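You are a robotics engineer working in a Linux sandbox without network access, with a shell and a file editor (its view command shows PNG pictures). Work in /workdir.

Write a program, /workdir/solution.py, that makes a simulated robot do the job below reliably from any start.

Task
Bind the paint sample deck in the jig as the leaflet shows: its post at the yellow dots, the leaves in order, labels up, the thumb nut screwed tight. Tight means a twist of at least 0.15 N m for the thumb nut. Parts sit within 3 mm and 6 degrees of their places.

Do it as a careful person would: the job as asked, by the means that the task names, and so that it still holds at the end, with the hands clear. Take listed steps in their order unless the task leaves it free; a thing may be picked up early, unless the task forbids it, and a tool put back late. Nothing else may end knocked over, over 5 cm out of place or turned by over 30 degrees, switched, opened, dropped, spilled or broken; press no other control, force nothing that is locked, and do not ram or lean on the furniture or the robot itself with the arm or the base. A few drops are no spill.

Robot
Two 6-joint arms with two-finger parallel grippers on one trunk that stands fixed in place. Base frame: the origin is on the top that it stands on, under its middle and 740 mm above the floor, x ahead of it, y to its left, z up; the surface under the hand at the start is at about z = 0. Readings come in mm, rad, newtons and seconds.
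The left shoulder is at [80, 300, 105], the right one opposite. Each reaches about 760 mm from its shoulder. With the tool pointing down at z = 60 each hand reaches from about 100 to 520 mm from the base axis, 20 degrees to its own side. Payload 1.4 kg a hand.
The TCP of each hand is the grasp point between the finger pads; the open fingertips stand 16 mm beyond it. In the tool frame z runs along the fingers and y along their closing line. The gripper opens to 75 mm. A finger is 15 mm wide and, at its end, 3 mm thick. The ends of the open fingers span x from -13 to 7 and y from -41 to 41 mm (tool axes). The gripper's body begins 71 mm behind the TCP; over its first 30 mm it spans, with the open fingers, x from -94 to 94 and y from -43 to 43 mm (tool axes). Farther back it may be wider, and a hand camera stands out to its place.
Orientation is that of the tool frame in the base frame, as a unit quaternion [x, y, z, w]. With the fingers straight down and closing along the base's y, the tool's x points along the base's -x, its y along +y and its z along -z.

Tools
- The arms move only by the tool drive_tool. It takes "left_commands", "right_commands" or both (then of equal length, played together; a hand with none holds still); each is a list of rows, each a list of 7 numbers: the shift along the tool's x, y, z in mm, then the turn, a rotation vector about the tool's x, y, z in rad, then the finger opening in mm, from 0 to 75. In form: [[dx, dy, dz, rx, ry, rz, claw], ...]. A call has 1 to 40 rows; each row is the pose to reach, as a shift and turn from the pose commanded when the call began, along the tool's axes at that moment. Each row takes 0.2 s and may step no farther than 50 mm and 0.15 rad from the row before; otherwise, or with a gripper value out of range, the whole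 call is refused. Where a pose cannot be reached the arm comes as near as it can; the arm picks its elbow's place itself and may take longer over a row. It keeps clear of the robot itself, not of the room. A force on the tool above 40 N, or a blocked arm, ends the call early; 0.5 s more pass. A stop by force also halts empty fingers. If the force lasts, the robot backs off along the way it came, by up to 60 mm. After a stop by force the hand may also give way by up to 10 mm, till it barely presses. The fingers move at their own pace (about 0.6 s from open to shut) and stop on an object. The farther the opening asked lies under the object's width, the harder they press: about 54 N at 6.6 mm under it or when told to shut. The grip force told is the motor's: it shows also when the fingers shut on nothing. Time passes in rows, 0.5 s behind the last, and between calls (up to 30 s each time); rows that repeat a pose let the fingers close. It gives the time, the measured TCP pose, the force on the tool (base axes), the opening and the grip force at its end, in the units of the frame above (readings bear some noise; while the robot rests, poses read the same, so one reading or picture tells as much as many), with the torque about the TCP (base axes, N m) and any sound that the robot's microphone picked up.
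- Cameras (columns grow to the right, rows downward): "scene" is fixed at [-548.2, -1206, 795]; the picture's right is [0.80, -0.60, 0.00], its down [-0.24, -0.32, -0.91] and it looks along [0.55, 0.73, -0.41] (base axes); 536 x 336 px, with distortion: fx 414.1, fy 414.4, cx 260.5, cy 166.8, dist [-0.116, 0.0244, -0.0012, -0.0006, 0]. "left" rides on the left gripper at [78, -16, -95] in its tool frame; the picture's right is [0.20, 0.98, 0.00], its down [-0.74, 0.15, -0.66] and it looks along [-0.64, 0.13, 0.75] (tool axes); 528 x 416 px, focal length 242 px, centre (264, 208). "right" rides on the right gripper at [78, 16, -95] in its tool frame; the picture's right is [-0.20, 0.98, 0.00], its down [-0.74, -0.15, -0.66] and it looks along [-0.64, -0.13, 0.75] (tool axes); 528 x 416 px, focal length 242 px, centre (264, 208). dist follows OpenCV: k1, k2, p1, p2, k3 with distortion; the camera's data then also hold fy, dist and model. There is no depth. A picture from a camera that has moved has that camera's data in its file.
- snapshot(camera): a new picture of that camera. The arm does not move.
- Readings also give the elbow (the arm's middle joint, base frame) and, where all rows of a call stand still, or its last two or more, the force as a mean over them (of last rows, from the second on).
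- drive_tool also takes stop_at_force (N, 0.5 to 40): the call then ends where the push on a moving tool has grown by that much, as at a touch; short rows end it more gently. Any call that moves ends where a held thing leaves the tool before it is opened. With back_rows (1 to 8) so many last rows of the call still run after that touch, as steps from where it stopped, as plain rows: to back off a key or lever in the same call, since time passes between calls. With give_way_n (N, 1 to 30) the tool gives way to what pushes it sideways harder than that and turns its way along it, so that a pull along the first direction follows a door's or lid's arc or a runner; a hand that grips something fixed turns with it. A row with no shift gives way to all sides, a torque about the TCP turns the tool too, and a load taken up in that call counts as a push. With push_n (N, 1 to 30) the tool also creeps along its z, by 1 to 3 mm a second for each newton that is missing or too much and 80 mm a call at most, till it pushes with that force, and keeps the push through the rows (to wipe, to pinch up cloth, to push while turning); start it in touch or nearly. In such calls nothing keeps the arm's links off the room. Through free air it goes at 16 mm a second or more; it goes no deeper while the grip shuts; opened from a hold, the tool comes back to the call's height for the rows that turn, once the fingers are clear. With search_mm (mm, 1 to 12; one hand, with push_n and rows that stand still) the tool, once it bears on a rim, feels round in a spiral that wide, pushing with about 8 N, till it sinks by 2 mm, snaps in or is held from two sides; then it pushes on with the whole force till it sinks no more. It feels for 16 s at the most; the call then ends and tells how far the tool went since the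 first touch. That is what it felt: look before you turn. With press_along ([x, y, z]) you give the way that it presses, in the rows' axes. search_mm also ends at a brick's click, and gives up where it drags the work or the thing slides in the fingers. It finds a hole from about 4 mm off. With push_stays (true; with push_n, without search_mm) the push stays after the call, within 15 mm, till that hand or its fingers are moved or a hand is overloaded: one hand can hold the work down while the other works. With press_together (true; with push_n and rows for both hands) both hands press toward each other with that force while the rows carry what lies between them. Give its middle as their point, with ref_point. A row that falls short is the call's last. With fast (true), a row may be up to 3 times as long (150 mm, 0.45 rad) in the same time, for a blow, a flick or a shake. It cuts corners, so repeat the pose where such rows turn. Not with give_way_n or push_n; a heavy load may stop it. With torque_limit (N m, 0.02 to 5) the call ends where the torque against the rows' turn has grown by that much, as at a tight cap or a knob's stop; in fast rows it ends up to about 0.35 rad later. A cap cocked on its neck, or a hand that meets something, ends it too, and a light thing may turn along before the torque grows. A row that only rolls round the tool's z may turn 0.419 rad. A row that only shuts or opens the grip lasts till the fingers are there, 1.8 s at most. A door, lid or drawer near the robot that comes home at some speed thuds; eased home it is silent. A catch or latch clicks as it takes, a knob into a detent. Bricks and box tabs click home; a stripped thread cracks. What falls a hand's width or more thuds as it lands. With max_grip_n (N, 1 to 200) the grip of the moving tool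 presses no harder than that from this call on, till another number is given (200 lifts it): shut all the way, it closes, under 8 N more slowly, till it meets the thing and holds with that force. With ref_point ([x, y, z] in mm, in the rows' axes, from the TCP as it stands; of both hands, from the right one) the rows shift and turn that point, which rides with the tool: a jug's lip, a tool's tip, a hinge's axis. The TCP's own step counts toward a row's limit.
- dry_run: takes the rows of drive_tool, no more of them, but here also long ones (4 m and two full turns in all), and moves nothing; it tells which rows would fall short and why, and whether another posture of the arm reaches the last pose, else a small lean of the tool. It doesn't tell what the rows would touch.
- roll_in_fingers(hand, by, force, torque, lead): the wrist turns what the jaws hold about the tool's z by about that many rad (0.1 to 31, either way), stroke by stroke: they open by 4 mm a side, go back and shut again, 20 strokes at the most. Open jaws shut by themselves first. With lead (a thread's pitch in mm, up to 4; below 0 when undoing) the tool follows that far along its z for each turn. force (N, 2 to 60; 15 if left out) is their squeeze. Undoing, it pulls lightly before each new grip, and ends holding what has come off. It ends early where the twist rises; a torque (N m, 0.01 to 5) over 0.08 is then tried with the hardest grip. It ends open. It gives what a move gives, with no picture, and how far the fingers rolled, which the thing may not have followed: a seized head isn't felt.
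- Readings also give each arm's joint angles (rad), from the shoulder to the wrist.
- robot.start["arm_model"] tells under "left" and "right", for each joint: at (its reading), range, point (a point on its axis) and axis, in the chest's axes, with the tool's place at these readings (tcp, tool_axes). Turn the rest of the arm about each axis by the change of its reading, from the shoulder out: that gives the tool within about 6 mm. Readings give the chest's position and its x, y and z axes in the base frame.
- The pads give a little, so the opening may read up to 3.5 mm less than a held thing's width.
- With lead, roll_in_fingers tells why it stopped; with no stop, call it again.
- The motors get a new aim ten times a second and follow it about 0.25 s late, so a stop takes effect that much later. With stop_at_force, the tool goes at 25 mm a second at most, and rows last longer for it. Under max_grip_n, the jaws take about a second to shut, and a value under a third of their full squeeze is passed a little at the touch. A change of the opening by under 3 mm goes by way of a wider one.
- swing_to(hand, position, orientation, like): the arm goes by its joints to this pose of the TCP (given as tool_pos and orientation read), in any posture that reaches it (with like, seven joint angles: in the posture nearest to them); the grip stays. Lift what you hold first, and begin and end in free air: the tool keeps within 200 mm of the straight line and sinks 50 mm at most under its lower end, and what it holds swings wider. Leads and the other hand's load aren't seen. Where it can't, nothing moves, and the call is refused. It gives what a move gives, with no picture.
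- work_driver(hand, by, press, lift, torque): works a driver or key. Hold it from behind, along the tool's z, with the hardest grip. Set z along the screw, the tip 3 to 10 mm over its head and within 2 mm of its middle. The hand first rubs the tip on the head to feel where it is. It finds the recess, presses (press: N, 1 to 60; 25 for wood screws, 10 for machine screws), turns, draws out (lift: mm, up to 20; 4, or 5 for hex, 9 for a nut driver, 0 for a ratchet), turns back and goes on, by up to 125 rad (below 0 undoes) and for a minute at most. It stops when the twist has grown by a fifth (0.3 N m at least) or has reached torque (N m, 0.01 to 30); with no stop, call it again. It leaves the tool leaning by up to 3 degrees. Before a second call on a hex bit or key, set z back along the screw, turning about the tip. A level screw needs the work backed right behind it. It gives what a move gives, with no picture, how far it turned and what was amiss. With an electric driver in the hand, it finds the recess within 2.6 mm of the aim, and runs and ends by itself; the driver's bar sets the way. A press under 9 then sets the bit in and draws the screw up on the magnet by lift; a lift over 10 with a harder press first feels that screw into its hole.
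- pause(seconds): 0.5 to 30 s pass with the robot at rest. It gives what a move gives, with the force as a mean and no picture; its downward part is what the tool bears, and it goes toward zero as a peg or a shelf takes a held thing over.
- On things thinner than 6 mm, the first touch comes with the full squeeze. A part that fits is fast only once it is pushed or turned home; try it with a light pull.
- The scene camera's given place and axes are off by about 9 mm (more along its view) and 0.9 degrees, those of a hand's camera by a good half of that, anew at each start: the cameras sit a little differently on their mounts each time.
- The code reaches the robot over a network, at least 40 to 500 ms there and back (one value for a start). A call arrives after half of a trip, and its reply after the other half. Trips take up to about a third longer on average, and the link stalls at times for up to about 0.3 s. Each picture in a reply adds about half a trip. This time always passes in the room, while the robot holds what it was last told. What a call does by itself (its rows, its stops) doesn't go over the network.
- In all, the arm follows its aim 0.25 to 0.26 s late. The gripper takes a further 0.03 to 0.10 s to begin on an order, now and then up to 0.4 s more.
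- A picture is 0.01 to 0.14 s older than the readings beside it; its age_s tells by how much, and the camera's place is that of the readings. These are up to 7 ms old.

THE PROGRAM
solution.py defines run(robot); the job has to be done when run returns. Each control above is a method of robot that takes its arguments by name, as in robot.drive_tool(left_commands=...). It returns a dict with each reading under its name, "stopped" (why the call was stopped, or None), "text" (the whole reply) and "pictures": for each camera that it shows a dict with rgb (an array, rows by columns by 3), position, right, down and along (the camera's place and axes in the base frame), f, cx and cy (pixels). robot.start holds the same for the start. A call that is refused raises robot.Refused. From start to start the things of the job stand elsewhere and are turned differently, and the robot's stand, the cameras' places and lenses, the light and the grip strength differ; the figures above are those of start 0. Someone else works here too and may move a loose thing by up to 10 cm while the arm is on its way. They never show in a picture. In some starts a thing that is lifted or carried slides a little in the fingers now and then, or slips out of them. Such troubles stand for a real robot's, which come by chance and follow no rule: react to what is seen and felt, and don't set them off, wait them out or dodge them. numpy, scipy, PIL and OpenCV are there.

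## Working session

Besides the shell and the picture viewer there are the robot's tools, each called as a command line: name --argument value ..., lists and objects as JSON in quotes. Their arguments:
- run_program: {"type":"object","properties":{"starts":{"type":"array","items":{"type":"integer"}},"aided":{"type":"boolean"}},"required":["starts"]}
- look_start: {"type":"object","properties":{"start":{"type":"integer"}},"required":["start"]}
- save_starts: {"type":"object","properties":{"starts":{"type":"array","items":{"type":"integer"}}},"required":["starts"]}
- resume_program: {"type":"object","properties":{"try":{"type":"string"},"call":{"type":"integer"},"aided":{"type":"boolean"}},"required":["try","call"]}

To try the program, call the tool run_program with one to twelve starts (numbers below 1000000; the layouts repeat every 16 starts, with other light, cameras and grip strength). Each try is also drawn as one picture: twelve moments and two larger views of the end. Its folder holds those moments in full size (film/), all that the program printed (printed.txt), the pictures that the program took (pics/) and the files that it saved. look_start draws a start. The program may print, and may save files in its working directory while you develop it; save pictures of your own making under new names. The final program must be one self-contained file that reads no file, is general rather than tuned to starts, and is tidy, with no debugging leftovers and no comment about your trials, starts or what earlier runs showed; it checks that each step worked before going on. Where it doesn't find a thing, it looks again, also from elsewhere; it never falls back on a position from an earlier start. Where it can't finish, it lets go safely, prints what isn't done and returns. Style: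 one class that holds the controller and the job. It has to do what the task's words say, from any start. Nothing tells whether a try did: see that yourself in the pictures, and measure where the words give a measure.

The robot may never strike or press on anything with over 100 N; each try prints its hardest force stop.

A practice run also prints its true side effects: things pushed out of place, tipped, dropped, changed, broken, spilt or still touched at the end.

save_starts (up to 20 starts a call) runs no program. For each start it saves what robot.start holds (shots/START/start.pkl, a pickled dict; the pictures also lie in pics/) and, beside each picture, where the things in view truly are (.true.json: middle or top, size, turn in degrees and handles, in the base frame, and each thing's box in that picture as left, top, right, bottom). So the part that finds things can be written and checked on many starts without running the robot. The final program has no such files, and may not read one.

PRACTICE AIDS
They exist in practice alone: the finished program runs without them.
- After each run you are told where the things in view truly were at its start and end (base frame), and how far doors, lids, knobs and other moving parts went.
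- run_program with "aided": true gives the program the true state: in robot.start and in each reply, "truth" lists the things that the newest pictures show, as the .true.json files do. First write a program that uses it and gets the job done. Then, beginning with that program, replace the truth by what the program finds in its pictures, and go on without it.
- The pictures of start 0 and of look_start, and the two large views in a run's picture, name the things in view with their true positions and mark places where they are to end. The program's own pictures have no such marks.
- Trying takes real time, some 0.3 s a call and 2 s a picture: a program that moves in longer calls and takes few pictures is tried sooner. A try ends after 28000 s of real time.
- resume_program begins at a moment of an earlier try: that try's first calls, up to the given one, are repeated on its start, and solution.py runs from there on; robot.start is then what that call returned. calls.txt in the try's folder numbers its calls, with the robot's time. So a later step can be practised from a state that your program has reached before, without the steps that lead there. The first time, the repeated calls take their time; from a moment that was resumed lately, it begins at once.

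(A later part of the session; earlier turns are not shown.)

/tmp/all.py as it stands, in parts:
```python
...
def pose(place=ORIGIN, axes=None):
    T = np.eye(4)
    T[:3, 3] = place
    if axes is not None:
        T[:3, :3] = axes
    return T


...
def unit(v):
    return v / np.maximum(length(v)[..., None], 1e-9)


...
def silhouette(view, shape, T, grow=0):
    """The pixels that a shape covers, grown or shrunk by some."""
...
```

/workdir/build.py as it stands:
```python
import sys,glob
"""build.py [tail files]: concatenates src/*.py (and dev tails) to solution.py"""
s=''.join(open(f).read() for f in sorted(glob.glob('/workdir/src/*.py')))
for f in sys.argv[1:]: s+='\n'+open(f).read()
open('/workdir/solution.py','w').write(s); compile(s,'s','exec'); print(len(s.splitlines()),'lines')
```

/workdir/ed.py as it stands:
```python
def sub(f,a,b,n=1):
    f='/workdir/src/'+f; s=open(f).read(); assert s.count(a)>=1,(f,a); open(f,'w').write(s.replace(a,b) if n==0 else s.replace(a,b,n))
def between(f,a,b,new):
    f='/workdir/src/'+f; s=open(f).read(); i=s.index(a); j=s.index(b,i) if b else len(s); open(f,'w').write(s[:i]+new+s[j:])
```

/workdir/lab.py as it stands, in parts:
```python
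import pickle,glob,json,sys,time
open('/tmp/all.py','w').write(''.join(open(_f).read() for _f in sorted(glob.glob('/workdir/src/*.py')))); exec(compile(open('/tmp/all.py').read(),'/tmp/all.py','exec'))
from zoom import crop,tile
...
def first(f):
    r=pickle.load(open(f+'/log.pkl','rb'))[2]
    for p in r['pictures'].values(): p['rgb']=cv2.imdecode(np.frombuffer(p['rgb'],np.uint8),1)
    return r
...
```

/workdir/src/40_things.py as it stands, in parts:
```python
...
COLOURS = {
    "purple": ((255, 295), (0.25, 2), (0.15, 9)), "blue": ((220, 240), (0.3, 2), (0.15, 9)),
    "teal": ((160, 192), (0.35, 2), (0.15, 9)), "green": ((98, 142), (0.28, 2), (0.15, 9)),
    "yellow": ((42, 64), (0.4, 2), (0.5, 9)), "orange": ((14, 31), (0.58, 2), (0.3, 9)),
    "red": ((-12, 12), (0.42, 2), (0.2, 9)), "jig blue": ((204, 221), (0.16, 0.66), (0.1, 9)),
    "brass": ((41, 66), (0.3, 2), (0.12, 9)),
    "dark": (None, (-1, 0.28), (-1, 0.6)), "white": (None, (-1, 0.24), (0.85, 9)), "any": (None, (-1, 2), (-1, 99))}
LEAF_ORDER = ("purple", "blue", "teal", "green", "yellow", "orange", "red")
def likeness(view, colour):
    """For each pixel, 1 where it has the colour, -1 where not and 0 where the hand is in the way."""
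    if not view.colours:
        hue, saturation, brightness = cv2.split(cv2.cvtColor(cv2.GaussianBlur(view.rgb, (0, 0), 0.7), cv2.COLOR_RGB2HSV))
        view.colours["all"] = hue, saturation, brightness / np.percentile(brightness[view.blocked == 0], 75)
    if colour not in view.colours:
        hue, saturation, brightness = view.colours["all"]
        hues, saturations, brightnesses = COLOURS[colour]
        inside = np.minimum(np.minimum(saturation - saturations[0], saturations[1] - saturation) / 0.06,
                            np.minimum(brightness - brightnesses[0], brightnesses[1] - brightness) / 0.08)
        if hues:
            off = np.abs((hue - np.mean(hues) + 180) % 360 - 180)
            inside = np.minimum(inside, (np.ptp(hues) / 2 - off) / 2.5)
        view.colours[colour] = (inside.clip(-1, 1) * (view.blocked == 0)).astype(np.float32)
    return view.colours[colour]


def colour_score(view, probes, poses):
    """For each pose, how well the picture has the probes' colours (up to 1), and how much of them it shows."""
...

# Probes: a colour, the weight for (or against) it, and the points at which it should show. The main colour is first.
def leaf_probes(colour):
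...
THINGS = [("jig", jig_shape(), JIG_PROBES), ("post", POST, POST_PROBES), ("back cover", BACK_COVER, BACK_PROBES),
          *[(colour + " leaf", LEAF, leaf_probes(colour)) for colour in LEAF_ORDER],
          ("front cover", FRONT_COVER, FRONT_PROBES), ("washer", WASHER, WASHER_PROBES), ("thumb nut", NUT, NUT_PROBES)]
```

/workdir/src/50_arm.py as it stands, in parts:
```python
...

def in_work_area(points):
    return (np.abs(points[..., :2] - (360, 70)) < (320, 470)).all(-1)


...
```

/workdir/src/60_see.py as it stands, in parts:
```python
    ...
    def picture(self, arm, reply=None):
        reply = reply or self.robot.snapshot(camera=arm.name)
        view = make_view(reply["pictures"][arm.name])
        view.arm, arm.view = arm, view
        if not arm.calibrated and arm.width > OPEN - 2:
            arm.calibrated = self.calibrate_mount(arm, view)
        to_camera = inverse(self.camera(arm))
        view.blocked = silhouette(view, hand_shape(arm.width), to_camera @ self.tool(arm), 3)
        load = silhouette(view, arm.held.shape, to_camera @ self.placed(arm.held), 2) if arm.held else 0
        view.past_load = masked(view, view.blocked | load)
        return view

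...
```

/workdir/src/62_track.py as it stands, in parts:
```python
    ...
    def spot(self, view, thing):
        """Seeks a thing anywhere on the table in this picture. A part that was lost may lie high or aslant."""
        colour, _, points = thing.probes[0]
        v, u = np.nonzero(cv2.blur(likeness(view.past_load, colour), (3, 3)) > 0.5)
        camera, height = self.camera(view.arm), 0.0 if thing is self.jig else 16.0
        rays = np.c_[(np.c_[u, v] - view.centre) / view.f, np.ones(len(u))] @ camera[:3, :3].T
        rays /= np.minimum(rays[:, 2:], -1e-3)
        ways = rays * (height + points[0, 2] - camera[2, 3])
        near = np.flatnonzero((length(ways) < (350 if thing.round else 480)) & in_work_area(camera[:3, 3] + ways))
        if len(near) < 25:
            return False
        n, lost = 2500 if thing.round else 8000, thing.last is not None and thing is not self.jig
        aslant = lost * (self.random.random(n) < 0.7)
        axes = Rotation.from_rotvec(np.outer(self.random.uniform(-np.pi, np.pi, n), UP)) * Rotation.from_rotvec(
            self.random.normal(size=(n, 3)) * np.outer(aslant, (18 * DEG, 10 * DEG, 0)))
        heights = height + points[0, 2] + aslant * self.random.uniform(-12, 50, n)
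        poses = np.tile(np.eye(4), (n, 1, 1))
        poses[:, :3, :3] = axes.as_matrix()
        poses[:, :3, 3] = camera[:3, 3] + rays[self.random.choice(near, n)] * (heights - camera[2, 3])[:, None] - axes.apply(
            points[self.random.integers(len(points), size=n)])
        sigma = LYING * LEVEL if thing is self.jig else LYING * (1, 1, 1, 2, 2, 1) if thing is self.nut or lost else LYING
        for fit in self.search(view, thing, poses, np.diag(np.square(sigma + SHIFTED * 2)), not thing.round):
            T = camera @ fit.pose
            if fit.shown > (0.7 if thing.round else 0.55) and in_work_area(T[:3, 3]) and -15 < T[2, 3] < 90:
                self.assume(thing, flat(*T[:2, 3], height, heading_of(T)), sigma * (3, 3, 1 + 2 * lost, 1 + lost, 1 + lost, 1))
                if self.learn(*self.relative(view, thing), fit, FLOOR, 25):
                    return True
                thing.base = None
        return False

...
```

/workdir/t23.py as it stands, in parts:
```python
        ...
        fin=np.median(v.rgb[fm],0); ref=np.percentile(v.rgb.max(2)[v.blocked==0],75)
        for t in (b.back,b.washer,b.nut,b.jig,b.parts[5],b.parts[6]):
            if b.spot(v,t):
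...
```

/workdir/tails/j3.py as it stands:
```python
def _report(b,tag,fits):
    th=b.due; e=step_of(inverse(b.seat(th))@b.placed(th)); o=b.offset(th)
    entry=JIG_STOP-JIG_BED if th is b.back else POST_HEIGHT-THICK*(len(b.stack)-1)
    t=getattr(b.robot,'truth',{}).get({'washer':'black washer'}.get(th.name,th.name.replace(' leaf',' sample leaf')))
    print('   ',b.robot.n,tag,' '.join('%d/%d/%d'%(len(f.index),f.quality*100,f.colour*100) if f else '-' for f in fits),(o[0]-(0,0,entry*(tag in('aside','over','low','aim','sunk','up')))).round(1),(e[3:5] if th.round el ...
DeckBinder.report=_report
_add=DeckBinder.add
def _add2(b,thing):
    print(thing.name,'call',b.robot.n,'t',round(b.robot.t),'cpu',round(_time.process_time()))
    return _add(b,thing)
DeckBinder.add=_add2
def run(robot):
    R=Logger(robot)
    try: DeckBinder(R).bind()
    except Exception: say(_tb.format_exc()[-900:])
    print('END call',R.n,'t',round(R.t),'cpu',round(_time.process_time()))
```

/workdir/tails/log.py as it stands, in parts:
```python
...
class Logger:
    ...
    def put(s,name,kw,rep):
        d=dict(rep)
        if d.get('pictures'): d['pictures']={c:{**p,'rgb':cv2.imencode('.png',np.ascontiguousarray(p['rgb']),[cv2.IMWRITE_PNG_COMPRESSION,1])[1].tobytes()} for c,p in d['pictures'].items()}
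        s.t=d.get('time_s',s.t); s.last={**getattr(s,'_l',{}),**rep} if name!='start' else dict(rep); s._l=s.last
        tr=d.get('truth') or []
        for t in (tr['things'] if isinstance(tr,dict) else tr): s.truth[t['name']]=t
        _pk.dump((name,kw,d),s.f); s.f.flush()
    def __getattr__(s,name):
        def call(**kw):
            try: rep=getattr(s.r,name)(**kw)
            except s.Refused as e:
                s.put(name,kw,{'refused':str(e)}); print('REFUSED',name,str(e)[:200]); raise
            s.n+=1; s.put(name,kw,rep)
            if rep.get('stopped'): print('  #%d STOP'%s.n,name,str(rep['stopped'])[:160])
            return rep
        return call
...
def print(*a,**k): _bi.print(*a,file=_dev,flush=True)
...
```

```bash
cd /workdir && cat > /tmp/e4.py <<'E'
import sys; sys.path.insert(0,'/workdir')
from ed import *
sub('60_see.py','''        load = silhouette(''','''        red, _, blue = np.median(view.rgb[view.blocked > 0], axis=0) + 1  # the grey hand tells the colour cast
        view.rgb = view.rgb * np.float32((red / blue) ** np.array([-0.4, 0.0, 0.4]))
        load = silhouette(''')
sub('40_things.py','''        view.colours["all"] = hue, saturation, brightness / np.percentile(brightness[view.blocked == 0], 75)
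''','''        brightness /= np.percentile(brightness[view.blocked == 0], 75)
        view.colours["all"] = hue, saturation * np.minimum(brightness / 0.4, 1.0), brightness
''')
E
python3 /tmp/e4.py; sed -i 's/for t in (b.back,b.washer,b.nut,b.jig,b.parts\[5\],b.parts\[6\]):/for t in (b.jig,*b.parts):/' t23.py
(OMP_NUM_THREADS=1 timeout 550 python3 t23.py 0 & OMP_NUM_THREADS=1 timeout 550 python3 t23.py 1; wait)
cat > t24.py <<'E'
from lab import *
def hsv(c): return cv2.cvtColor(np.float32(c).reshape(1,-1,3),cv2.COLOR_RGB2HSV)[0,0]
O=sum((pickle.load(open(f'/tmp/col{h}.pkl','rb')) for h in (0,1)),[])
for nm,_,pr in THINGS:
    R=np.array([np.r_[hsv(col)/(1,1,ref),hsv(sur)/(1,1,ref)] for run,c,arm,name,fin,ref,col,sur in O if name==nm])
    if not len(R): continue
    if 'red' in nm: R[:,0]=(R[:,0]+180)%360-180
    print(nm,len(R),COLOURS[pr[0][0]]); print(np.percentile(R,[0,10,50,90,100],axis=0).T[:6 if nm in('washer','thumb nut') else 3])
E
timeout 100 python3 t24.py
```

```text
jig 75 ((204, 221), (0.16, 0.66), (0.1, 9))
[[209.82 212.83 214.37 215.87 217.25]
 [  0.37   0.43   0.48   0.53   0.55]
 [  0.55   0.61   0.65   0.71   0.76]]
back cover 25 (None, (-1, 0.28), (-1, 0.6))
[[138.95 168.57 205.07 224.06 282.61]
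 [  0.01   0.02   0.06   0.09   0.12]
 [  0.28   0.33   0.44   0.54   0.55]]
purple leaf 42 ((255, 295), (0.25, 2), (0.15, 9))
[[264.55 265.65 267.59 269.57 270.85]
 [  0.47   0.49   0.53   0.55   0.56]
 [  0.66   0.72   0.79   0.89   0.95]]
blue leaf 49 ((220, 240), (0.3, 2), (0.15, 9))
[[223.03 223.73 224.79 226.57 227.26]
 [  0.44   0.48   0.58   0.62   0.64]
 [  0.91   0.97   1.01   1.09   1.15]]
teal leaf 33 ((160, 192), (0.35, 2), (0.15, 9))
[[176.9  178.18 179.91 180.82 181.2 ]
 [  0.65   0.67   0.69   0.71   0.71]
 [  0.67   0.73   0.8    0.87   0.89]]
green leaf 46 ((98, 142), (0.28, 2), (0.15, 9))
[[121.4  122.12 123.99 126.06 127.18]
 [  0.43   0.45   0.47   0.54   0.57]
 [  0.62   0.67   0.86   0.89   0.93]]
yellow leaf 44 ((42, 64), (0.4, 2), (0.5, 9))
[[48.27 49.12 50.81 52.99 55.74]
 [ 0.49  0.51  0.55  0.64  0.7 ]
 [ 1.13  1.18  1.23  1.37  1.4 ]]
orange leaf 36 ((14, 31), (0.58, 2), (0.3, 9))
[[22.71 23.18 24.26 25.3  25.55]
 [ 0.77  0.78  0.79  0.81  0.82]
 [ 0.9   0.96  1.03  1.22  1.29]]
red leaf 50 ((-12, 12), (0.42, 2), (0.2, 9))
[[-0.33  0.46  1.25  2.48  2.72]
 [ 0.59  0.61  0.64  0.71  0.73]
 [ 0.72  0.88  1.02  1.11  1.2 ]]
front cover 40 ((255, 295), (0.25, 2), (0.15, 9))
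[[261.28 262.41 265.53 267.84 269.16]
 [  0.45   0.47   0.56   0.57   0.58]
 [  0.79   0.82   0.96   1.01   1.04]]
washer 14 (None, (-1, 0.28), (-1, 0.6))
[[  2.34  25.14 108.37 255.72 347.55]
 [  0.01   0.02   0.03   0.1    0.15]
 [  0.22   0.25   0.35   0.41   0.43]
 [ 35.69  36.12  37.08  41.79  43.11]
 [  0.33   0.33   0.36   0.41   0.41]
 [  0.67   0.72   0.8    0.9    0.95]]
thumb nut 11 ((41, 66), (0.3, 2), (0.12, 9))
[[ 45.5   45.76  48.63  60.    62.41]
 [  0.39   0.43   0.61   0.66   0.66]
 [  0.72   0.8    1.21   1.62   1.78]
 [ 32.73  36.57  39.34  59.38 129.74]
 [  0.07   0.18   0.33   0.41   0.42]
 [  0.69   0.73   0.8    0.87   0.87]]
```

```bash
cd /workdir && sed -i 's/"brass": ((41, 66), (0.3, 2), (0.12, 9))/"brass": ((42, 74), (0.3, 2), (0.12, 9))/; s/"yellow": ((42, 64)/"yellow": ((43, 66)/' src/40_things.py && (OMP_NUM_THREADS=1 timeout 550 python3 t21.py 0 > /tmp/a0.txt 2>&1 & OMP_NUM_THREADS=1 timeout 550 python3 t21.py 1 > /tmp/a1.txt 2>&1; wait; cat /tmp/a0.txt /tmp/a1.txt)
```

```text
FALSE 008_start103 25 blue leaf [ 347. -248.    8.] 13 -90 [ 333. -216.   21.] -87
FALSE 008_start107 10 thumb nut [ 295. -205.   18.] 33 -47 [ 246. -275.   22.] -52
FALSE 008_start111 2 thumb nut [509. 236.   8.] 8 -24 [ 156. -284.   16.] -51
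miss 008_start111 25 thumb nut 245
miss 008_start111 27 thumb nut 232
miss 008_start98 2 teal leaf 335
miss 022_start219 4 back cover 305
[(('back', 'hit'), 14), (('back', 'miss'), 1), (('jig', 'hit'), 39), (('leaf', 'false'), 1), (('leaf', 'hit'), 24), (('leaf', 'miss'), 1), (('nut', 'false'), 2), (('nut', 'hit'), 15), (('nut', 'miss'), 2), (('unknown', False), 21), (('unknown', True), 2), (('washer', 'hit'), 13)]
miss 008_start105 27 back cover 410
miss 008_start110 27 thumb nut 272
miss 010_start1 8 back cover 411
FALSE 010_start5 8 back cover [ 383. -239.   13.] 22 -89 [ 403. -213.   22.] -90
FALSE 013_start1 4 back cover [ 495. -228.    4.] 15 -99 [ 453. -213.   22.] -90
miss 022_start214 4 back cover 314
FALSE 022_start214 6 jig [332.  52.  -0.] 0 180 [330.  50.   0.] 0
miss 022_start214 6 back cover 409
[(('back', 'false'), 2), (('back', 'hit'), 18), (('back', 'miss'), 4), (('jig', 'false'), 1), (('jig', 'hit'), 33), (('leaf', 'hit'), 29), (('nut', 'hit'), 11), (('nut', 'miss'), 1), (('unknown', False), 21), (('washer', 'hit'), 9)]
```

```bash
cd /workdir && timeout 300 python3 t22.py 008_start103:25:blue 008_start111:2:thumb 010_start5:8:back 013_start1:4:back 022_start214:6:jig 008_start110:27:thumb 008_start111:27:thumb 022_start219:4:back 008_start98:2:teal
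```

```text
008_start103:25:blue
   [ 345. -235.    1.] -90 14 121 0.8 0.8 0.5 0.283 [array([0.2, 0.3], dtype=float32), array([0.2, 0.2], dtype=float32), array([0., 0.], dtype=float32), array([0., 0.], dtype=float32)]
   [ 345. -260.    1.] -90 14 147 0.59 0.62 0.62 0.139 [array([0.15, 0.38], dtype=float32), array([0.23, 0.23], dtype=float32), array([0., 0.], dtype=float32), array([0., 0.], dtype=float32)]
   [ 345. -260.   -0.] -90 17 145 0.6 0.62 0.62 0.146 [array([0.15, 0.38], dtype=float32), array([0.23, 0.23], dtype=float32), array([0., 0.], dtype=float32), array([0., 0.], dtype=float32)]
   [ 345. -245.   -0.] -90 17 130 0.7 0.75 0.54 0.222 [array([0.2 , 0.33], dtype=float32), array([0.21, 0.21], dtype=float32), array([0., 0.], dtype=float32), array([0., 0.], dtype=float32)]
   [ 345. -255.    1.] -90 15 104 0.6 0.65 0.57 0.146 [array([0.15, 0.35], dtype=float32), array([0.22, 0.22], dtype=float32), array([0., 0.], dtype=float32), array([0., 0.], dtype=float32)]
   [ 346. -245.   -1.] -90 22 97 0.62 0.76 0.55 0.178 [array([0.2 , 0.34], dtype=float32), array([0.21, 0.21], dtype=float32), array([0., 0.], dtype=float32), array([0., 0.], dtype=float32)]
   [ 345. -251.    0.] -90 16 101 0.63 0.68 0.57 0.171 [array([0.17, 0.35], dtype=float32), array([0.22, 0.22], dtype=float32), array([0., 0.], dtype=float32), array([0., 0.], dtype=float32)]
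   [ 346. -250.   -2.] -90 22 100 0.62 0.71 0.57 0.171 [array([0.18, 0.35], dtype=float32), array([0.22, 0.22], dtype=float32), array([0., 0.], dtype=float32), array([0., 0.], dtype=float32)]
False False
008_start111:2:thumb
False False
010_start5:8:back
   [ 400. -204.   15.] -86 1 240 0.77 0.34 1.0 0.161 [array([0.35, 0.45], dtype=float32), array([-0.05,  0.4 ], dtype=float32), array([0.04, 0.15], dtype=float32)]
False False
013_start1:4:back
False False
022_start214:6:jig
   [327.  47.  -7.] -1 3 334 0.84 0.99 0.58 0.404 [array([0.36, 0.36], dtype=float32), array([0.03, 0.24], dtype=float32), array([-0.1,  0.1], dtype=float32)]
True [332.  52.  -0.]
008_start110:27:thumb
   [ 321. -228.    5.] 161 7 69 0.57 0.38 1.0 0.101 [array([-0.07,  0.55], dtype=float32), array([0.45, 0.45], dtype=float32)]
   [ 324. -228.    1.] 162 11 68 0.68 0.39 1.0 0.145 [array([-0.06,  0.55], dtype=float32), array([0.45, 0.45], dtype=float32)]
   [ 324. -229.    1.] 157 8 69 0.64 0.36 1.0 0.121 [array([-0.09,  0.55], dtype=float32), array([0.45, 0.45], dtype=float32)]
   [ 327. -229.   -4.] 157 22 68 0.57 0.37 1.0 0.101 [array([-0.08,  0.55], dtype=float32), array([0.45, 0.45], dtype=float32)]
   [ 325. -229.    1.] 157 9 69 0.65 0.36 1.0 0.127 [array([-0.09,  0.55], dtype=float32), array([0.45, 0.45], dtype=float32)]
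   [ 329. -229.   -5.] 162 13 68 0.62 0.39 1.0 0.124 [array([-0.06,  0.55], dtype=float32), array([0.45, 0.45], dtype=float32)]
False False
008_start111:27:thumb
   [ 146. -291.   -0.] -91 10 59 0.53 0.86 1.0 0.193 [array([0.49, 0.55], dtype=float32), array([0.37, 0.45], dtype=float32)]
   [ 146. -291.   -0.] -91 10 58 0.53 0.85 1.0 0.2 [array([0.48, 0.55], dtype=float32), array([0.37, 0.45], dtype=float32)]
   [ 149. -298.  -23.] -91 18 48 0.56 0.94 1.0 0.246 [array([0.55, 0.55], dtype=float32), array([0.39, 0.45], dtype=float32)]
   [ 144. -287.   15.] -87 35 69 0.93 0.84 1.0 0.528 [array([0.45, 0.55], dtype=float32), array([0.39, 0.45], dtype=float32)]
True [ 141. -289.   16.]
022_start219:4:back
   [ 430. -257.   14.] -101 3 233 0.51 0.6 0.98 0.123 [array([0.34, 0.45], dtype=float32), array([0.21, 0.39], dtype=float32), array([0.04, 0.15], dtype=float32)]
   [ 432. -257.   12.] -96 4 235 0.55 0.63 0.99 0.156 [array([0.37, 0.45], dtype=float32), array([0.18, 0.39], dtype=float32), array([0.07, 0.15], dtype=float32)]
   [ 424. -255.   18.] -89 8 229 0.53 0.56 0.98 0.126 [array([0.24, 0.45], dtype=float32), array([0.23, 0.38], dtype=float32), array([0.08, 0.15], dtype=float32)]
False False
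008_start98:2:teal
   [363. 463.   2.] -3 8 256 0.57 0.63 1.0 0.172 [array([0.34, 0.45], dtype=float32), array([0.29, 0.35], dtype=float32), array([0. , 0.1], dtype=float32), array([-0.01,  0.1 ], dtype=float32)]
   [341. 450.  19.] -6 3 253 0.72 0.99 1.0 0.414 [array([0.45, 0.45], dtype=float32), array([0.34, 0.35], dtype=float32), array([0.1, 0.1], dtype=float32), array([0.1, 0.1], dtype=float32)]
   [364. 465.   0.] -3 8 256 0.61 0.61 1.0 0.187 [array([0.34, 0.45], dtype=float32), array([0.28, 0.35], dtype=float32), array([0. , 0.1], dtype=float32), array([-0.01,  0.1 ], dtype=float32)]
   [346. 459.   9.] -5 5 253 0.56 0.88 1.0 0.229 [array([0.45, 0.45], dtype=float32), array([0.23, 0.35], dtype=float32), array([0.1, 0.1], dtype=float32), array([0.1, 0.1], dtype=float32)]
   [365. 466.  -2.] -3 8 256 0.58 0.6 1.0 0.166 [array([0.34, 0.45], dtype=float32), array([0.28, 0.35], dtype=float32), array([0. , 0.1], dtype=float32), array([-0.02,  0.1 ], dtype=float32)]
   [348. 463.   5.] -7 6 253 0.57 0.88 1.0 0.234 [array([0.45, 0.45], dtype=float32), array([0.23, 0.35], dtype=float32), array([0.1, 0.1], dtype=float32), array([0.1, 0.1], dtype=float32)]
   [365. 467.  -2.] -3 7 256 0.57 0.59 1.0 0.163 [array([0.34, 0.45], dtype=float32), array([0.28, 0.35], dtype=float32), array([0. , 0.1], dtype=float32), array([-0.02,  0.1 ], dtype=float32)]
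   [350. 465.   2.] -8 6 256 0.55 0.88 1.0 0.224 [array([0.45, 0.45], dtype=float32), array([0.23, 0.35], dtype=float32), array([0.1, 0.1], dtype=float32), array([0.1, 0.1], dtype=float32)]
   [341. 449.  20.] -6 3 253 0.73 0.99 1.0 0.425 [array([0.45, 0.45], dtype=float32), array([0.34, 0.35], dtype=float32), array([0.1, 0.1], dtype=float32), array([0.1, 0.1], dtype=float32)]
   [341. 450.  20.] -6 3 253 0.72 0.99 1.0 0.414 [array([0.45, 0.45], dtype=float32), array([0.34, 0.35], dtype=float32), array([0.1, 0.1], dtype=float32), array([0.1, 0.1], dtype=float32)]
   [343. 453.  17.] -7 2 253 0.72 0.97 1.0 0.41 [array([0.44, 0.45], dtype=float32), array([0.32, 0.35], dtype=float32), array([0.1, 0.1], dtype=float32), array([0.1, 0.1], dtype=float32)]
   [341. 450.  20.] -6 3 253 0.73 0.99 1.0 0.422 [array([0.45, 0.45], dtype=float32), array([0.34, 0.35], dtype=float32), array([0.1, 0.1], dtype=float32), array([0.1, 0.1], dtype=float32)]
   [343. 453.  17.] -7 2 253 0.71 0.95 1.0 0.39 [array([0.44, 0.45], dtype=float32), array([0.3 , 0.35], dtype=float32), array([0.1, 0.1], dtype=float32), array([0.1, 0.1], dtype=float32)]
   [341. 449.  20.] -6 3 253 0.73 0.99 1.0 0.425 [array([0.45, 0.45], dtype=float32), array([0.34, 0.35], dtype=float32), array([0.1, 0.1], dtype=float32), array([0.1, 0.1], dtype=float32)]
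True [341. 448.  17.]
```

View /workdir/v/a.png

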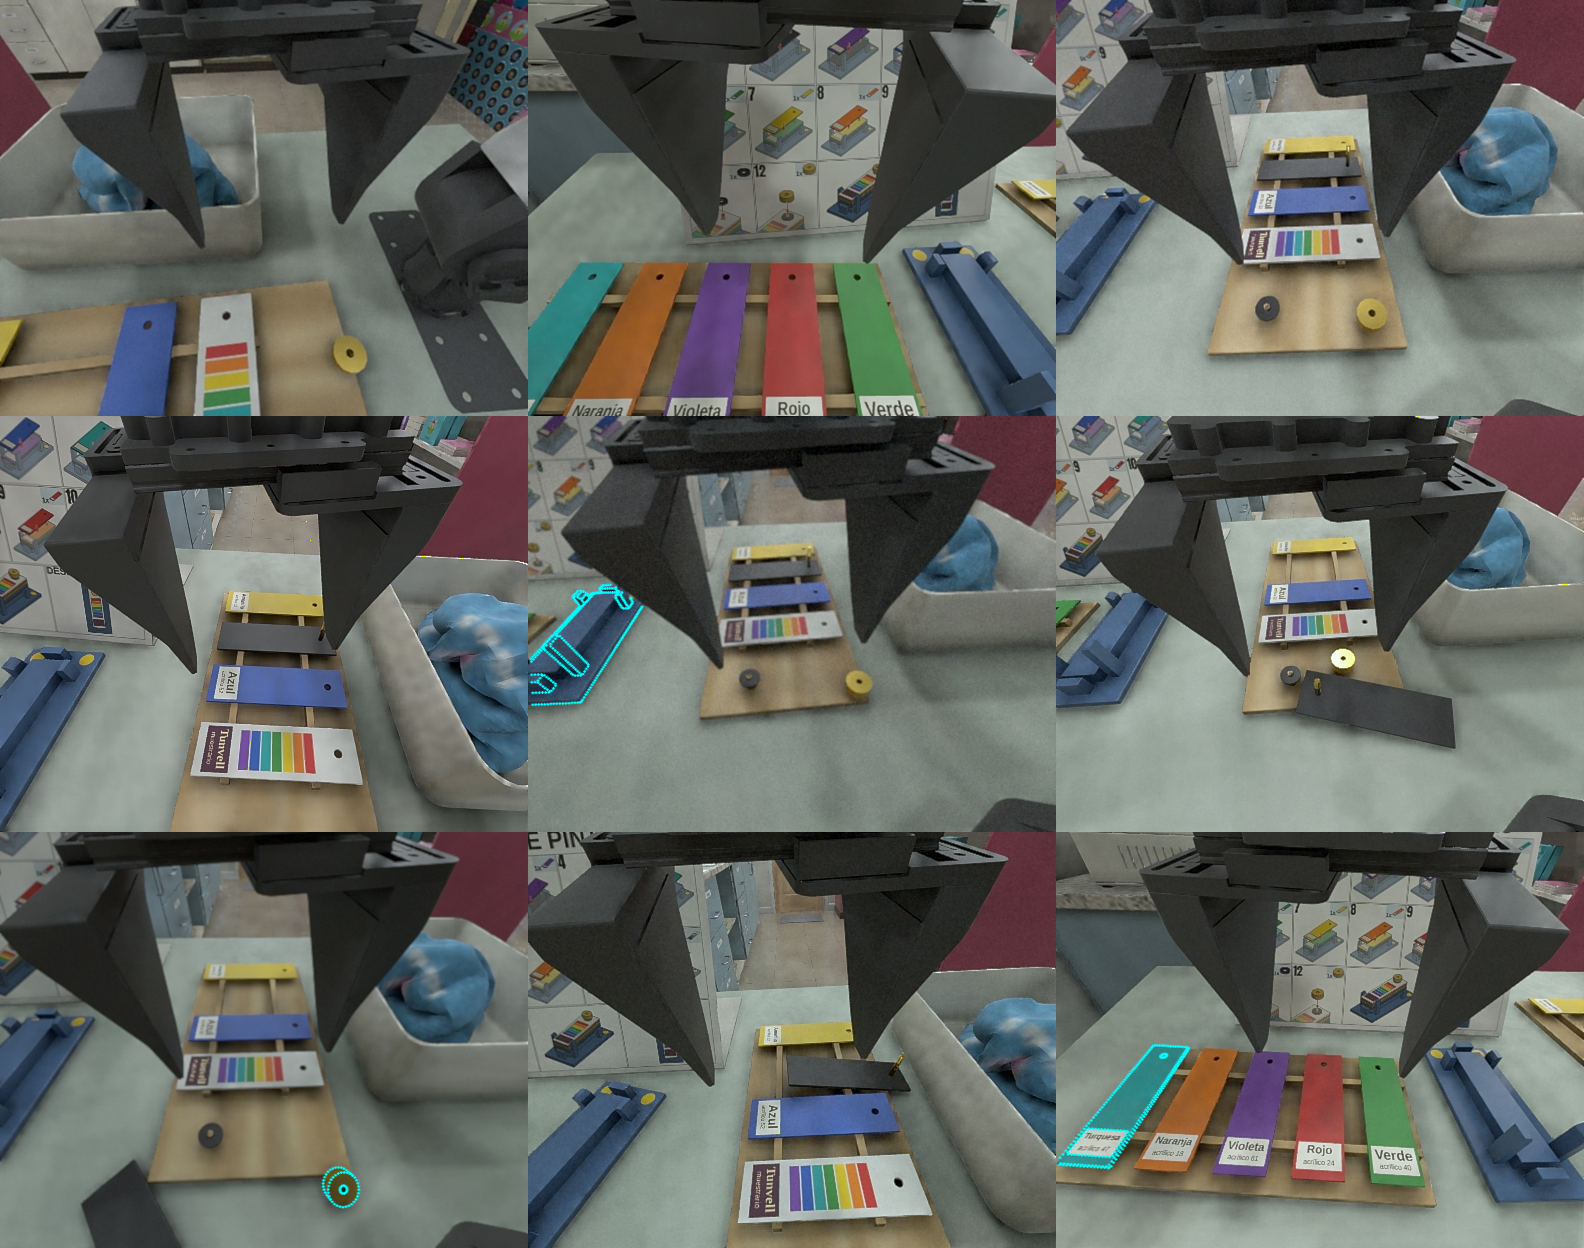

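```bash
cd /workdir && cat > /tmp/e5.py <<'E'
import sys; sys.path.insert(0,'/workdir')
from ed import *
sub('40_things.py','''        brightness /= np.percentile(brightness[view.blocked == 0], 75)
        view.colours["all"] = hue, saturation * np.minimum(brightness / 0.4, 1.0), brightness
''','''        view.colours["all"] = hue, saturation, brightness / np.percentile(brightness[view.blocked == 0], 75)
''')
sub('40_things.py','"dark": (None, (-1, 0.28), (-1, 0.6))','"dark": (None, (-1, 0.25), (-1, 0.62))')
sub('40_things.py','The main colour is first.','The main colour is first,\n# and last is the mark that tells which way round a thing lies.')
sub('62_track.py','''            T = camera @ fit.pose
            if fit.shown > (0.7 if thing.round else 0.55) and in_work_area(T[:3, 3]) and -15 < T[2, 3] < 90:
''','''            T, (mark, shown) = camera @ fit.pose, colour_score(view.past_load, thing.probes[-1:], fit.pose[None])
            plain = fit.shown > 0.6 and mark > -0.7 * shown and shown > 0.45 * abs(thing.probes[-1][1])
            if plain and unit(fit.pose[:3, 3]) @ fit.pose[:3, 2] < -0.35 and in_work_area(T[:3, 3]) and -15 < T[2, 3] < 90:
''')
sub('50_arm.py' if 'def in_work_area' in open('/workdir/src/50_arm.py').read() else '40_things.py','''    return (np.abs(points[..., :2] - (360, 70)) < (320, 470)).all(-1)''','''    """Whether points lie over the table, short of the leaflet."""
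    return (np.abs(points[..., :2] - (360, 70)) < (320, 470)).all(-1) & ~(points[..., :2] > (465, -80)).all(-1)''')
E
python3 /tmp/e5.py;  (OMP_NUM_THREADS=1 timeout 550 python3 t21.py 0 > /tmp/a0.txt 2>&1 & OMP_NUM_THREADS=1 timeout 550 python3 t21.py 1 > /tmp/a1.txt 2>&1; wait; cat /tmp/a0.txt /tmp/a1.txt)
```

```text
miss 008_start107 8 jig 313
miss 008_start111 25 thumb nut 245
miss 008_start111 27 thumb nut 232
miss 013_start2 6 back cover 239
FALSE 015_start5 2 teal leaf [294. 475.   3.] 18 1 [251. 437.  21.] 1
FALSE 022_start219 6 back cover [ 422. -265.   17.] 11 92 [ 440. -256.   20.] -87
miss 022_start219 6 thumb nut 251
[(('back', 'false'), 1), (('back', 'hit'), 14), (('back', 'miss'), 1), (('jig', 'hit'), 36), (('jig', 'miss'), 1), (('leaf', 'false'), 1), (('leaf', 'hit'), 22), (('nut', 'hit'), 13), (('nut', 'miss'), 3), (('unknown', False), 21), (('unknown', True), 2), (('washer', 'hit'), 13)]
miss 008_start105 27 back cover 410
miss 008_start110 27 thumb nut 272
miss 008_start99 8 jig 304
miss 022_start208 8 back cover 333
miss 022_start214 6 back cover 409
miss 022_start217 2 jig 358
[(('back', 'hit'), 17), (('back', 'miss'), 3), (('jig', 'hit'), 28), (('jig', 'miss'), 2), (('leaf', 'hit'), 25), (('nut', 'hit'), 11), (('nut', 'miss'), 1), (('unknown', False), 21), (('washer', 'hit'), 9)]
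```

```bash
cd /workdir && python3 - <<'E'
s=open('tails/log.py').read()
if 'ABORT' not in s:
    s=s.replace("            s.n+=1; s.put(name,kw,rep)\n","            s.n+=1; s.put(name,kw,rep)\n            if s.n>1100: raise KeyError('ABORT')\n")
    open('tails/log.py','w').write(s)
E
python3 build.py tails/log.py tails/j3.py && python3 -m pyflakes solution.py 2>/dev/null | head
```

```text
1399 lines
```

run_program --starts '[320,324,327,329,331,335]' --aided true

```text
start 320: the program ran to its end; ended at 148 s after 84 calls; force stops 0; side effects: none; picture: runs/023_start320/film.png
truly, at the start (base frame, mm): binding jig middle [330.0, 50.0, 31.0], turned -90.0 degrees; back cover middle [594.0, -219.0, 20.0], turned 169.0 degrees; purple sample leaf middle [282.0, 293.0, 20.0], turned -80.0 degrees; blue sample leaf middle [385.0, -213.0, 20.0], turned 180.0 degrees; teal sample leaf middle [260.0, 427.0, 20.0], turned -80.0 degrees; green sample leaf middle [305.0, 159.0, 20.0], turned -80.0 degrees; yellow sample leaf middle [521.0, -213.0, 20.0], turned 180.0 degrees; orange sample leaf middle [271.0, 360.0, 20.0], turned -80.0 degrees; red sample leaf middle [293.0, 226.0, 20.0], turned -80.0 degrees; front cover middle [317.0, -213.0, 20.0], turned 180.0 degrees; cover board middle [385.0, -213.0, 12.0], turned 180.0 degrees; leaf board middle [282.0, 293.0, 9.0], turned -80.0 degrees; blue printed t-shirt middle [415.0, -437.0, 37.0], its own corners (two of the hem, then the upper outer ends) [[335.0, -445.0, 6.0], [408.0, -429.0, 5.0], [461.0, -537.0, 5.0], [359.0, -367.0, 5.0]], the middle of its top edge [507.0, -461.0, 6.0], 20% lying open; shirt tub middle [420.0, -450.0, 45.0], turned -90.0 degrees; sample deck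 leaflet middle [558.0, 125.0, 133.0], turned -87.0 degrees
truly, at the end (base frame, mm): binding jig middle [330.0, 50.0, 31.0], turned -90.0 degrees; back cover middle [331.0, 50.0, 46.0], turned -90.0 degrees; purple sample leaf middle [330.0, 50.0, 32.0], turned -90.0 degrees; blue sample leaf middle [330.0, 50.0, 35.0], turned -89.0 degrees; teal sample leaf middle [260.0, 427.0, 20.0], turned -80.0 degrees; green sample leaf middle [305.0, 159.0, 20.0], turned -80.0 degrees; yellow sample leaf middle [521.0, -213.0, 20.0], turned 180.0 degrees; orange sample leaf middle [271.0, 360.0, 20.0], turned -80.0 degrees; red sample leaf middle [293.0, 226.0, 20.0], turned -80.0 degrees; front cover middle [317.0, -213.0, 20.0], turned 180.0 degrees; black washer middle [247.0, -178.0, 20.0], turned 180.0 degrees; thumb nut middle [239.0, -223.0, 15.0], turned -122.0 degrees; leaf board middle [282.0, 293.0, 9.0], turned -80.0 degrees; cover board middle [385.0, -213.0, 12.0], turned 180.0 degrees; blue printed t-shirt middle [415.0, -437.0, 37.0], its own corners (two of the hem, then the upper outer ends) [[335.0, -445.0, 6.0], [408.0, -429.0, 5.0], [461.0, -537.0, 5.0], [359.0, -367.0, 5.0]], the middle of its top edge [507.0, -461.0, 6.0], 20% lying open; shirt tub middle [420.0, -450.0, 45.0], turned -90.0 degrees

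start 324: the program ran to its end; ended at 779 s after 502 calls; force stops 0; side effects: none; picture: runs/023_start324/film.png
truly, at the start (base frame, mm): binding jig middle [330.0, 50.0, 31.0], turned -90.0 degrees; back cover middle [190.0, -327.0, 20.0], turned 179.0 degrees; purple sample leaf middle [336.0, 309.0, 20.0], turned -101.0 degrees; blue sample leaf middle [385.0, -213.0, 20.0], turned 180.0 degrees; teal sample leaf middle [362.0, 442.0, 20.0], turned -101.0 degrees; green sample leaf middle [310.0, 175.0, 20.0], turned -101.0 degrees; yellow sample leaf middle [521.0, -213.0, 20.0], turned 180.0 degrees; orange sample leaf middle [349.0, 375.0, 20.0], turned -101.0 degrees; red sample leaf middle [323.0, 242.0, 20.0], turned -101.0 degrees; front cover middle [317.0, -213.0, 20.0], turned 180.0 degrees; black washer middle [247.0, -178.0, 20.0], turned 180.0 degrees; thumb nut middle [247.0, -248.0, 15.0], turned 180.0 degrees; leaf board middle [336.0, 309.0, 9.0], turned -101.0 degrees; cover board middle [385.0, -213.0, 12.0], turned 180.0 degrees; blue printed t-shirt middle [415.0, -437.0, 37.0], its own corners (two of the hem, then the upper outer ends) [[335.0, -445.0, 6.0], [408.0, -429.0, 5.0], [461.0, -537.0, 5.0], [359.0, -367.0, 5.0]], the middle of its top edge [507.0, -461.0, 6.0], 20% lying open; shirt tub middle [420.0, -450.0, 45.0], turned -90.0 degrees
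truly, at the end (base frame, mm): binding jig middle [330.0, 50.0, 31.0], turned -90.0 degrees; back cover middle [330.0, 50.0, 45.0], turned -91.0 degrees; purple sample leaf middle [330.0, 50.0, 31.0], turned -90.0 degrees; blue sample leaf middle [330.0, 50.0, 34.0], turned -90.0 degrees; teal sample leaf middle [330.0, 50.0, 37.0], turned -90.0 degrees; green sample leaf middle [330.0, 50.0, 40.0], turned -90.0 degrees; yellow sample leaf middle [330.0, 50.0, 43.0], turned -90.0 degrees; orange sample leaf middle [330.0, 50.0, 46.0], turned -90.0 degrees; red sample leaf middle [330.0, 50.0, 49.0], turned -90.0 degrees; front cover middle [330.0, 50.0, 52.0], turned -90.0 degrees; black washer middle [387.0, 49.0, 55.0], turned 140.0 degrees; thumb nut middle [387.0, 49.0, 63.0], turned -179.0 degrees; leaf board middle [336.0, 309.0, 9.0], turned -101.0 degrees; cover board middle [385.0, -213.0, 12.0], turned -180.0 degrees; blue printed t-shirt middle [415.0, -437.0, 37.0], its own corners (two of the hem, then the upper outer ends) [[335.0, -445.0, 6.0], [408.0, -429.0, 5.0], [461.0, -537.0, 5.0], [359.0, -367.0, 5.0]], the middle of its top edge [507.0, -461.0, 6.0], 20% lying open; shirt tub middle [420.0, -450.0, 45.0], turned -90.0 degrees

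start 327: the program ran to its end; ended at 426 s after 318 calls; force stops 0; side effects: none; picture: runs/023_start327/film.png
truly, at the start (base frame, mm): binding jig middle [280.0, 50.0, 31.0], turned -90.0 degrees; back cover middle [116.0, -105.0, 20.0], turned 169.0 degrees; purple sample leaf middle [247.0, 310.0, 20.0], turned -89.0 degrees; blue sample leaf middle [333.0, -216.0, 20.0], turned -177.0 degrees; teal sample leaf middle [244.0, 446.0, 20.0], turned -89.0 degrees; green sample leaf middle [250.0, 174.0, 20.0], turned -89.0 degrees; yellow sample leaf middle [469.0, -210.0, 20.0], turned -177.0 degrees; orange sample leaf middle [245.0, 378.0, 20.0], turned -89.0 degrees; red sample leaf middle [248.0, 242.0, 20.0], turned -89.0 degrees; front cover middle [265.0, -220.0, 20.0], turned -177.0 degrees; thumb nut middle [168.0, -242.0, 15.0], turned 141.0 degrees; cover board middle [333.0, -216.0, 12.0], turned -177.0 degrees; blue printed t-shirt middle [365.0, -437.0, 37.0], its own corners (two of the hem, then the upper outer ends) [[285.0, -445.0, 6.0], [358.0, -429.0, 5.0], [411.0, -537.0, 5.0], [309.0, -367.0, 5.0]], the middle of its top edge [457.0, -461.0, 6.0], 20% lying open; shirt tub middle [370.0, -450.0, 45.0], turned -90.0 degrees; sample deck leaflet middle [508.0, 147.0, 133.0], turned -85.0 degrees; leaf board middle [247.0, 310.0, 9.0], turned -89.0 degrees
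truly, at the end (base frame, mm): binding jig middle [280.0, 50.0, 31.0], turned -90.0 degrees; back cover middle [281.0, 51.0, 46.0], turned -90.0 degrees; purple sample leaf middle [257.0, -60.0, 2.0], turned 89.0 degrees; blue sample leaf middle [333.0, -216.0, 20.0], turned -177.0 degrees; teal sample leaf middle [244.0, 446.0, 20.0], turned -89.0 degrees; green sample leaf middle [250.0, 174.0, 20.0], turned -89.0 degrees; yellow sample leaf middle [469.0, -210.0, 20.0], turned -177.0 degrees; orange sample leaf middle [245.0, 378.0, 20.0], turned -89.0 degrees; red sample leaf middle [248.0, 242.0, 20.0], turned -89.0 degrees; front cover middle [265.0, -220.0, 20.0], turned -177.0 degrees; black washer middle [194.0, -188.0, 20.0], turned -177.0 degrees; thumb nut middle [168.0, -242.0, 15.0], turned 141.0 degrees; leaf board middle [247.0, 310.0, 9.0], turned -89.0 degrees; cover board middle [333.0, -216.0, 12.0], turned -177.0 degrees; blue printed t-shirt middle [365.0, -437.0, 37.0], its own corners (two of the hem, then the upper outer ends) [[285.0, -445.0, 6.0], [358.0, -429.0, 5.0], [411.0, -537.0, 5.0], [309.0, -367.0, 5.0]], the middle of its top edge [457.0, -461.0, 6.0], 20% lying open; shirt tub middle [370.0, -450.0, 45.0], turned -90.0 degrees

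start 329: the program ran to its end; ended at 1028 s after 568 calls; force stops 0; side effects: none; picture: runs/023_start329/film.png
truly, at the start (base frame, mm): binding jig middle [330.0, 50.0, 31.0], turned -90.0 degrees; back cover middle [453.0, -213.0, 38.0], turned 180.0 degrees; purple sample leaf middle [331.0, 297.0, 20.0], turned -93.0 degrees; blue sample leaf middle [385.0, -213.0, 20.0], turned 180.0 degrees; teal sample leaf middle [337.0, 433.0, 20.0], turned -93.0 degrees; green sample leaf middle [325.0, 161.0, 20.0], turned -93.0 degrees; yellow sample leaf middle [521.0, -213.0, 20.0], turned 180.0 degrees; orange sample leaf middle [334.0, 365.0, 20.0], turned -93.0 degrees; red sample leaf middle [328.0, 229.0, 20.0], turned -93.0 degrees; front cover middle [317.0, -213.0, 20.0], turned 180.0 degrees; leaf board middle [331.0, 297.0, 9.0], turned -93.0 degrees; cover board middle [385.0, -213.0, 12.0], turned 180.0 degrees; blue printed t-shirt middle [415.0, -437.0, 37.0], its own corners (two of the hem, then the upper outer ends) [[335.0, -445.0, 6.0], [408.0, -429.0, 5.0], [461.0, -537.0, 5.0], [359.0, -367.0, 5.0]], the middle of its top edge [507.0, -461.0, 6.0], 20% lying open; shirt tub middle [420.0, -450.0, 45.0], turned -90.0 degrees; sample deck leaflet middle [572.0, 206.0, 133.0], turned -87.0 degrees; yellow gift box back wall middle [379.0, 420.0, -188.0], turned to -0.0 degrees (shut 90.0, open 0.0)
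truly, at the end (base frame, mm): binding jig middle [330.0, 50.0, 31.0], turned -90.0 degrees; back cover middle [330.0, 50.0, 45.0], turned -91.0 degrees; purple sample leaf middle [329.0, 50.0, 31.0], turned -91.0 degrees; blue sample leaf middle [329.0, 50.0, 34.0], turned -91.0 degrees; teal sample leaf middle [329.0, 50.0, 37.0], turned -91.0 degrees; green sample leaf middle [329.0, 50.0, 40.0], turned -91.0 degrees; yellow sample leaf middle [329.0, 50.0, 43.0], turned -91.0 degrees; orange sample leaf middle [329.0, 50.0, 46.0], turned -91.0 degrees; red sample leaf middle [329.0, 50.0, 49.0], turned -91.0 degrees; front cover middle [329.0, 50.0, 52.0], turned -91.0 degrees; thumb nut middle [387.0, 49.0, 63.0], turned -2.0 degrees; leaf board middle [331.0, 297.0, 9.0], turned -93.0 degrees; cover board middle [386.0, -212.0, 12.0], turned 180.0 degrees; blue printed t-shirt middle [451.0, -464.0, 37.0], its own corners (two of the hem, then the upper outer ends) [[369.0, -466.0, 6.0], [444.0, -459.0, 6.0], [488.0, -567.0, 5.0], [400.0, -389.0, 5.0]], the middle of its top edge [541.0, -495.0, 6.0], 20% lying open; shirt tub middle [455.0, -478.0, 45.0], turned -94.0 degrees; sample deck leaflet middle [572.0, 206.0, 133.0], turned -87.0 degrees
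truly, parts that move: yellow gift box back wall turns from 90 (shut) to 0 (open) degrees: -0 at the start, -0 to -0 on the way, -0 at the end; yellow gift box front wall turns from 90 (shut) to 0 (open) degrees: -0 at the start, -0 to -0 on the way, -0 at the end; yellow gift box lid turns from 90 (shut) to 0 (open) degrees: -0 at the start, -0 to -0 on the way, -0 at the end; yellow gift box inner wall turns from 90 (shut) to 0 (open) degrees: 0 at the start, 0 to 0 on the way, 0 at the end; yellow gift box left back ear turns from 90 (shut) to 0 (open) degrees: 0 at the start, 0 to 0 on the way, 0 at the end; yellow gift box left side turns from 90 (shut) to 0 (open) degrees: 0 at the start, 0 to 0 on the way, 0 at the end

start 331: the program ran to its end; ended at 824 s after 603 calls; force stops 0; side effects: none; picture: runs/023_start331/film.png
truly, at the start (base frame, mm): binding jig middle [353.0, 42.0, 31.0], turned -106.0 degrees; back cover middle [440.0, -256.0, 37.0], turned -177.0 degrees; purple sample leaf middle [317.0, 303.0, 20.0], turned -88.0 degrees; blue sample leaf middle [385.0, -213.0, 20.0], turned -180.0 degrees; teal sample leaf middle [312.0, 439.0, 20.0], turned -88.0 degrees; green sample leaf middle [322.0, 167.0, 20.0], turned -88.0 degrees; yellow sample leaf middle [521.0, -213.0, 20.0], turned -180.0 degrees; orange sample leaf middle [314.0, 371.0, 20.0], turned -88.0 degrees; red sample leaf middle [319.0, 235.0, 20.0], turned -88.0 degrees; front cover middle [317.0, -213.0, 20.0], turned -180.0 degrees; black washer middle [247.0, -178.0, 20.0], turned -180.0 degrees; thumb nut middle [246.0, -275.0, 15.0], turned -142.0 degrees; cover board middle [385.0, -213.0, 12.0], turned 180.0 degrees; leaf board middle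 [317.0, 303.0, 9.0], turned -88.0 degrees; blue printed t-shirt middle [415.0, -437.0, 37.0], its own corners (two of the hem, then the upper outer ends) [[335.0, -445.0, 6.0], [408.0, -429.0, 5.0], [461.0, -537.0, 5.0], [359.0, -367.0, 5.0]], the middle of its top edge [507.0, -461.0, 6.0], 20% lying open; shirt tub middle [420.0, -450.0, 45.0], turned -90.0 degrees
truly, at the end (base frame, mm): binding jig middle [353.0, 42.0, 31.0], turned -106.0 degrees; back cover middle [353.0, 42.0, 45.0], turned -106.0 degrees; purple sample leaf middle [352.0, 42.0, 31.0], turned -106.0 degrees; blue sample leaf middle [353.0, 42.0, 34.0], turned -106.0 degrees; teal sample leaf middle [353.0, 42.0, 37.0], turned -106.0 degrees; green sample leaf middle [353.0, 42.0, 40.0], turned -106.0 degrees; yellow sample leaf middle [353.0, 41.0, 43.0], turned -106.0 degrees; orange sample leaf middle [352.0, 41.0, 46.0], turned -106.0 degrees; red sample leaf middle [353.0, 42.0, 49.0], turned -106.0 degrees; front cover middle [353.0, 42.0, 52.0], turned -106.0 degrees; black washer middle [407.0, 26.0, 55.0], turned 93.0 degrees; thumb nut middle [407.0, 26.0, 63.0], turned -88.0 degrees; leaf board middle [319.0, 311.0, 9.0], turned -88.0 degrees; cover board middle [385.0, -213.0, 12.0], turned -180.0 degrees; blue printed t-shirt middle [415.0, -455.0, 37.0], its own corners (two of the hem, then the upper outer ends) [[334.0, -464.0, 6.0], [408.0, -447.0, 5.0], [461.0, -555.0, 5.0], [359.0, -385.0, 5.0]], the middle of its top edge [507.0, -479.0, 6.0], 20% lying open; shirt tub middle [420.0, -468.0, 45.0], turned -90.0 degrees

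start 335: the program ran to its end; ended at 316 s after 268 calls; force stops 0; side effects: none; picture: runs/023_start335/film.png
truly, at the start (base frame, mm): binding jig middle [280.0, 50.0, 31.0], turned -90.0 degrees; back cover middle [109.0, -143.0, 23.0], turned 131.0 degrees; purple sample leaf middle [281.0, 307.0, 20.0], turned -94.0 degrees; blue sample leaf middle [335.0, -213.0, 20.0], turned -180.0 degrees; teal sample leaf middle [290.0, 443.0, 20.0], turned -94.0 degrees; green sample leaf middle [273.0, 172.0, 20.0], turned -94.0 degrees; yellow sample leaf middle [471.0, -213.0, 20.0], turned -180.0 degrees; orange sample leaf middle [286.0, 375.0, 20.0], turned -94.0 degrees; red sample leaf middle [277.0, 239.0, 20.0], turned -94.0 degrees; front cover middle [267.0, -213.0, 20.0], turned -180.0 degrees; thumb nut middle [156.0, -284.0, 10.0], turned -141.0 degrees; cover board middle [335.0, -213.0, 12.0], turned -180.0 degrees; leaf board middle [281.0, 307.0, 9.0], turned -94.0 degrees; blue printed t-shirt middle [365.0, -437.0, 37.0], its own corners (two of the hem, then the upper outer ends) [[285.0, -445.0, 6.0], [358.0, -429.0, 5.0], [411.0, -537.0, 5.0], [309.0, -367.0, 5.0]], the middle of its top edge [457.0, -461.0, 6.0], 20% lying open; sample deck leaflet middle [506.0, 159.0, 133.0], turned -87.0 degrees; shirt tub middle [370.0, -450.0, 45.0], turned -90.0 degrees
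truly, at the end (base frame, mm): binding jig middle [280.0, 50.0, 31.0], turned -90.0 degrees; back cover middle [121.0, -122.0, 20.0], turned 126.0 degrees; purple sample leaf middle [281.0, 307.0, 20.0], turned -94.0 degrees; blue sample leaf middle [335.0, -213.0, 20.0], turned -180.0 degrees; teal sample leaf middle [290.0, 443.0, 20.0], turned -94.0 degrees; green sample leaf middle [273.0, 172.0, 20.0], turned -94.0 degrees; yellow sample leaf middle [471.0, -213.0, 20.0], turned -180.0 degrees; orange sample leaf middle [286.0, 375.0, 20.0], turned -94.0 degrees; red sample leaf middle [277.0, 239.0, 20.0], turned -94.0 degrees; front cover middle [267.0, -213.0, 20.0], turned -180.0 degrees; black washer middle [197.0, -178.0, 20.0], turned -180.0 degrees; thumb nut middle [156.0, -284.0, 10.0], turned -141.0 degrees; cover board middle [335.0, -213.0, 12.0], turned -180.0 degrees; blue printed t-shirt middle [365.0, -437.0, 37.0], its own corners (two of the hem, then the upper outer ends) [[285.0, -445.0, 6.0], [358.0, -429.0, 5.0], [411.0, -537.0, 5.0], [309.0, -367.0, 5.0]], the middle of its top edge [457.0, -461.0, 6.0], 20% lying open; shirt tub middle [370.0, -450.0, 45.0], turned -90.0 degrees
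```

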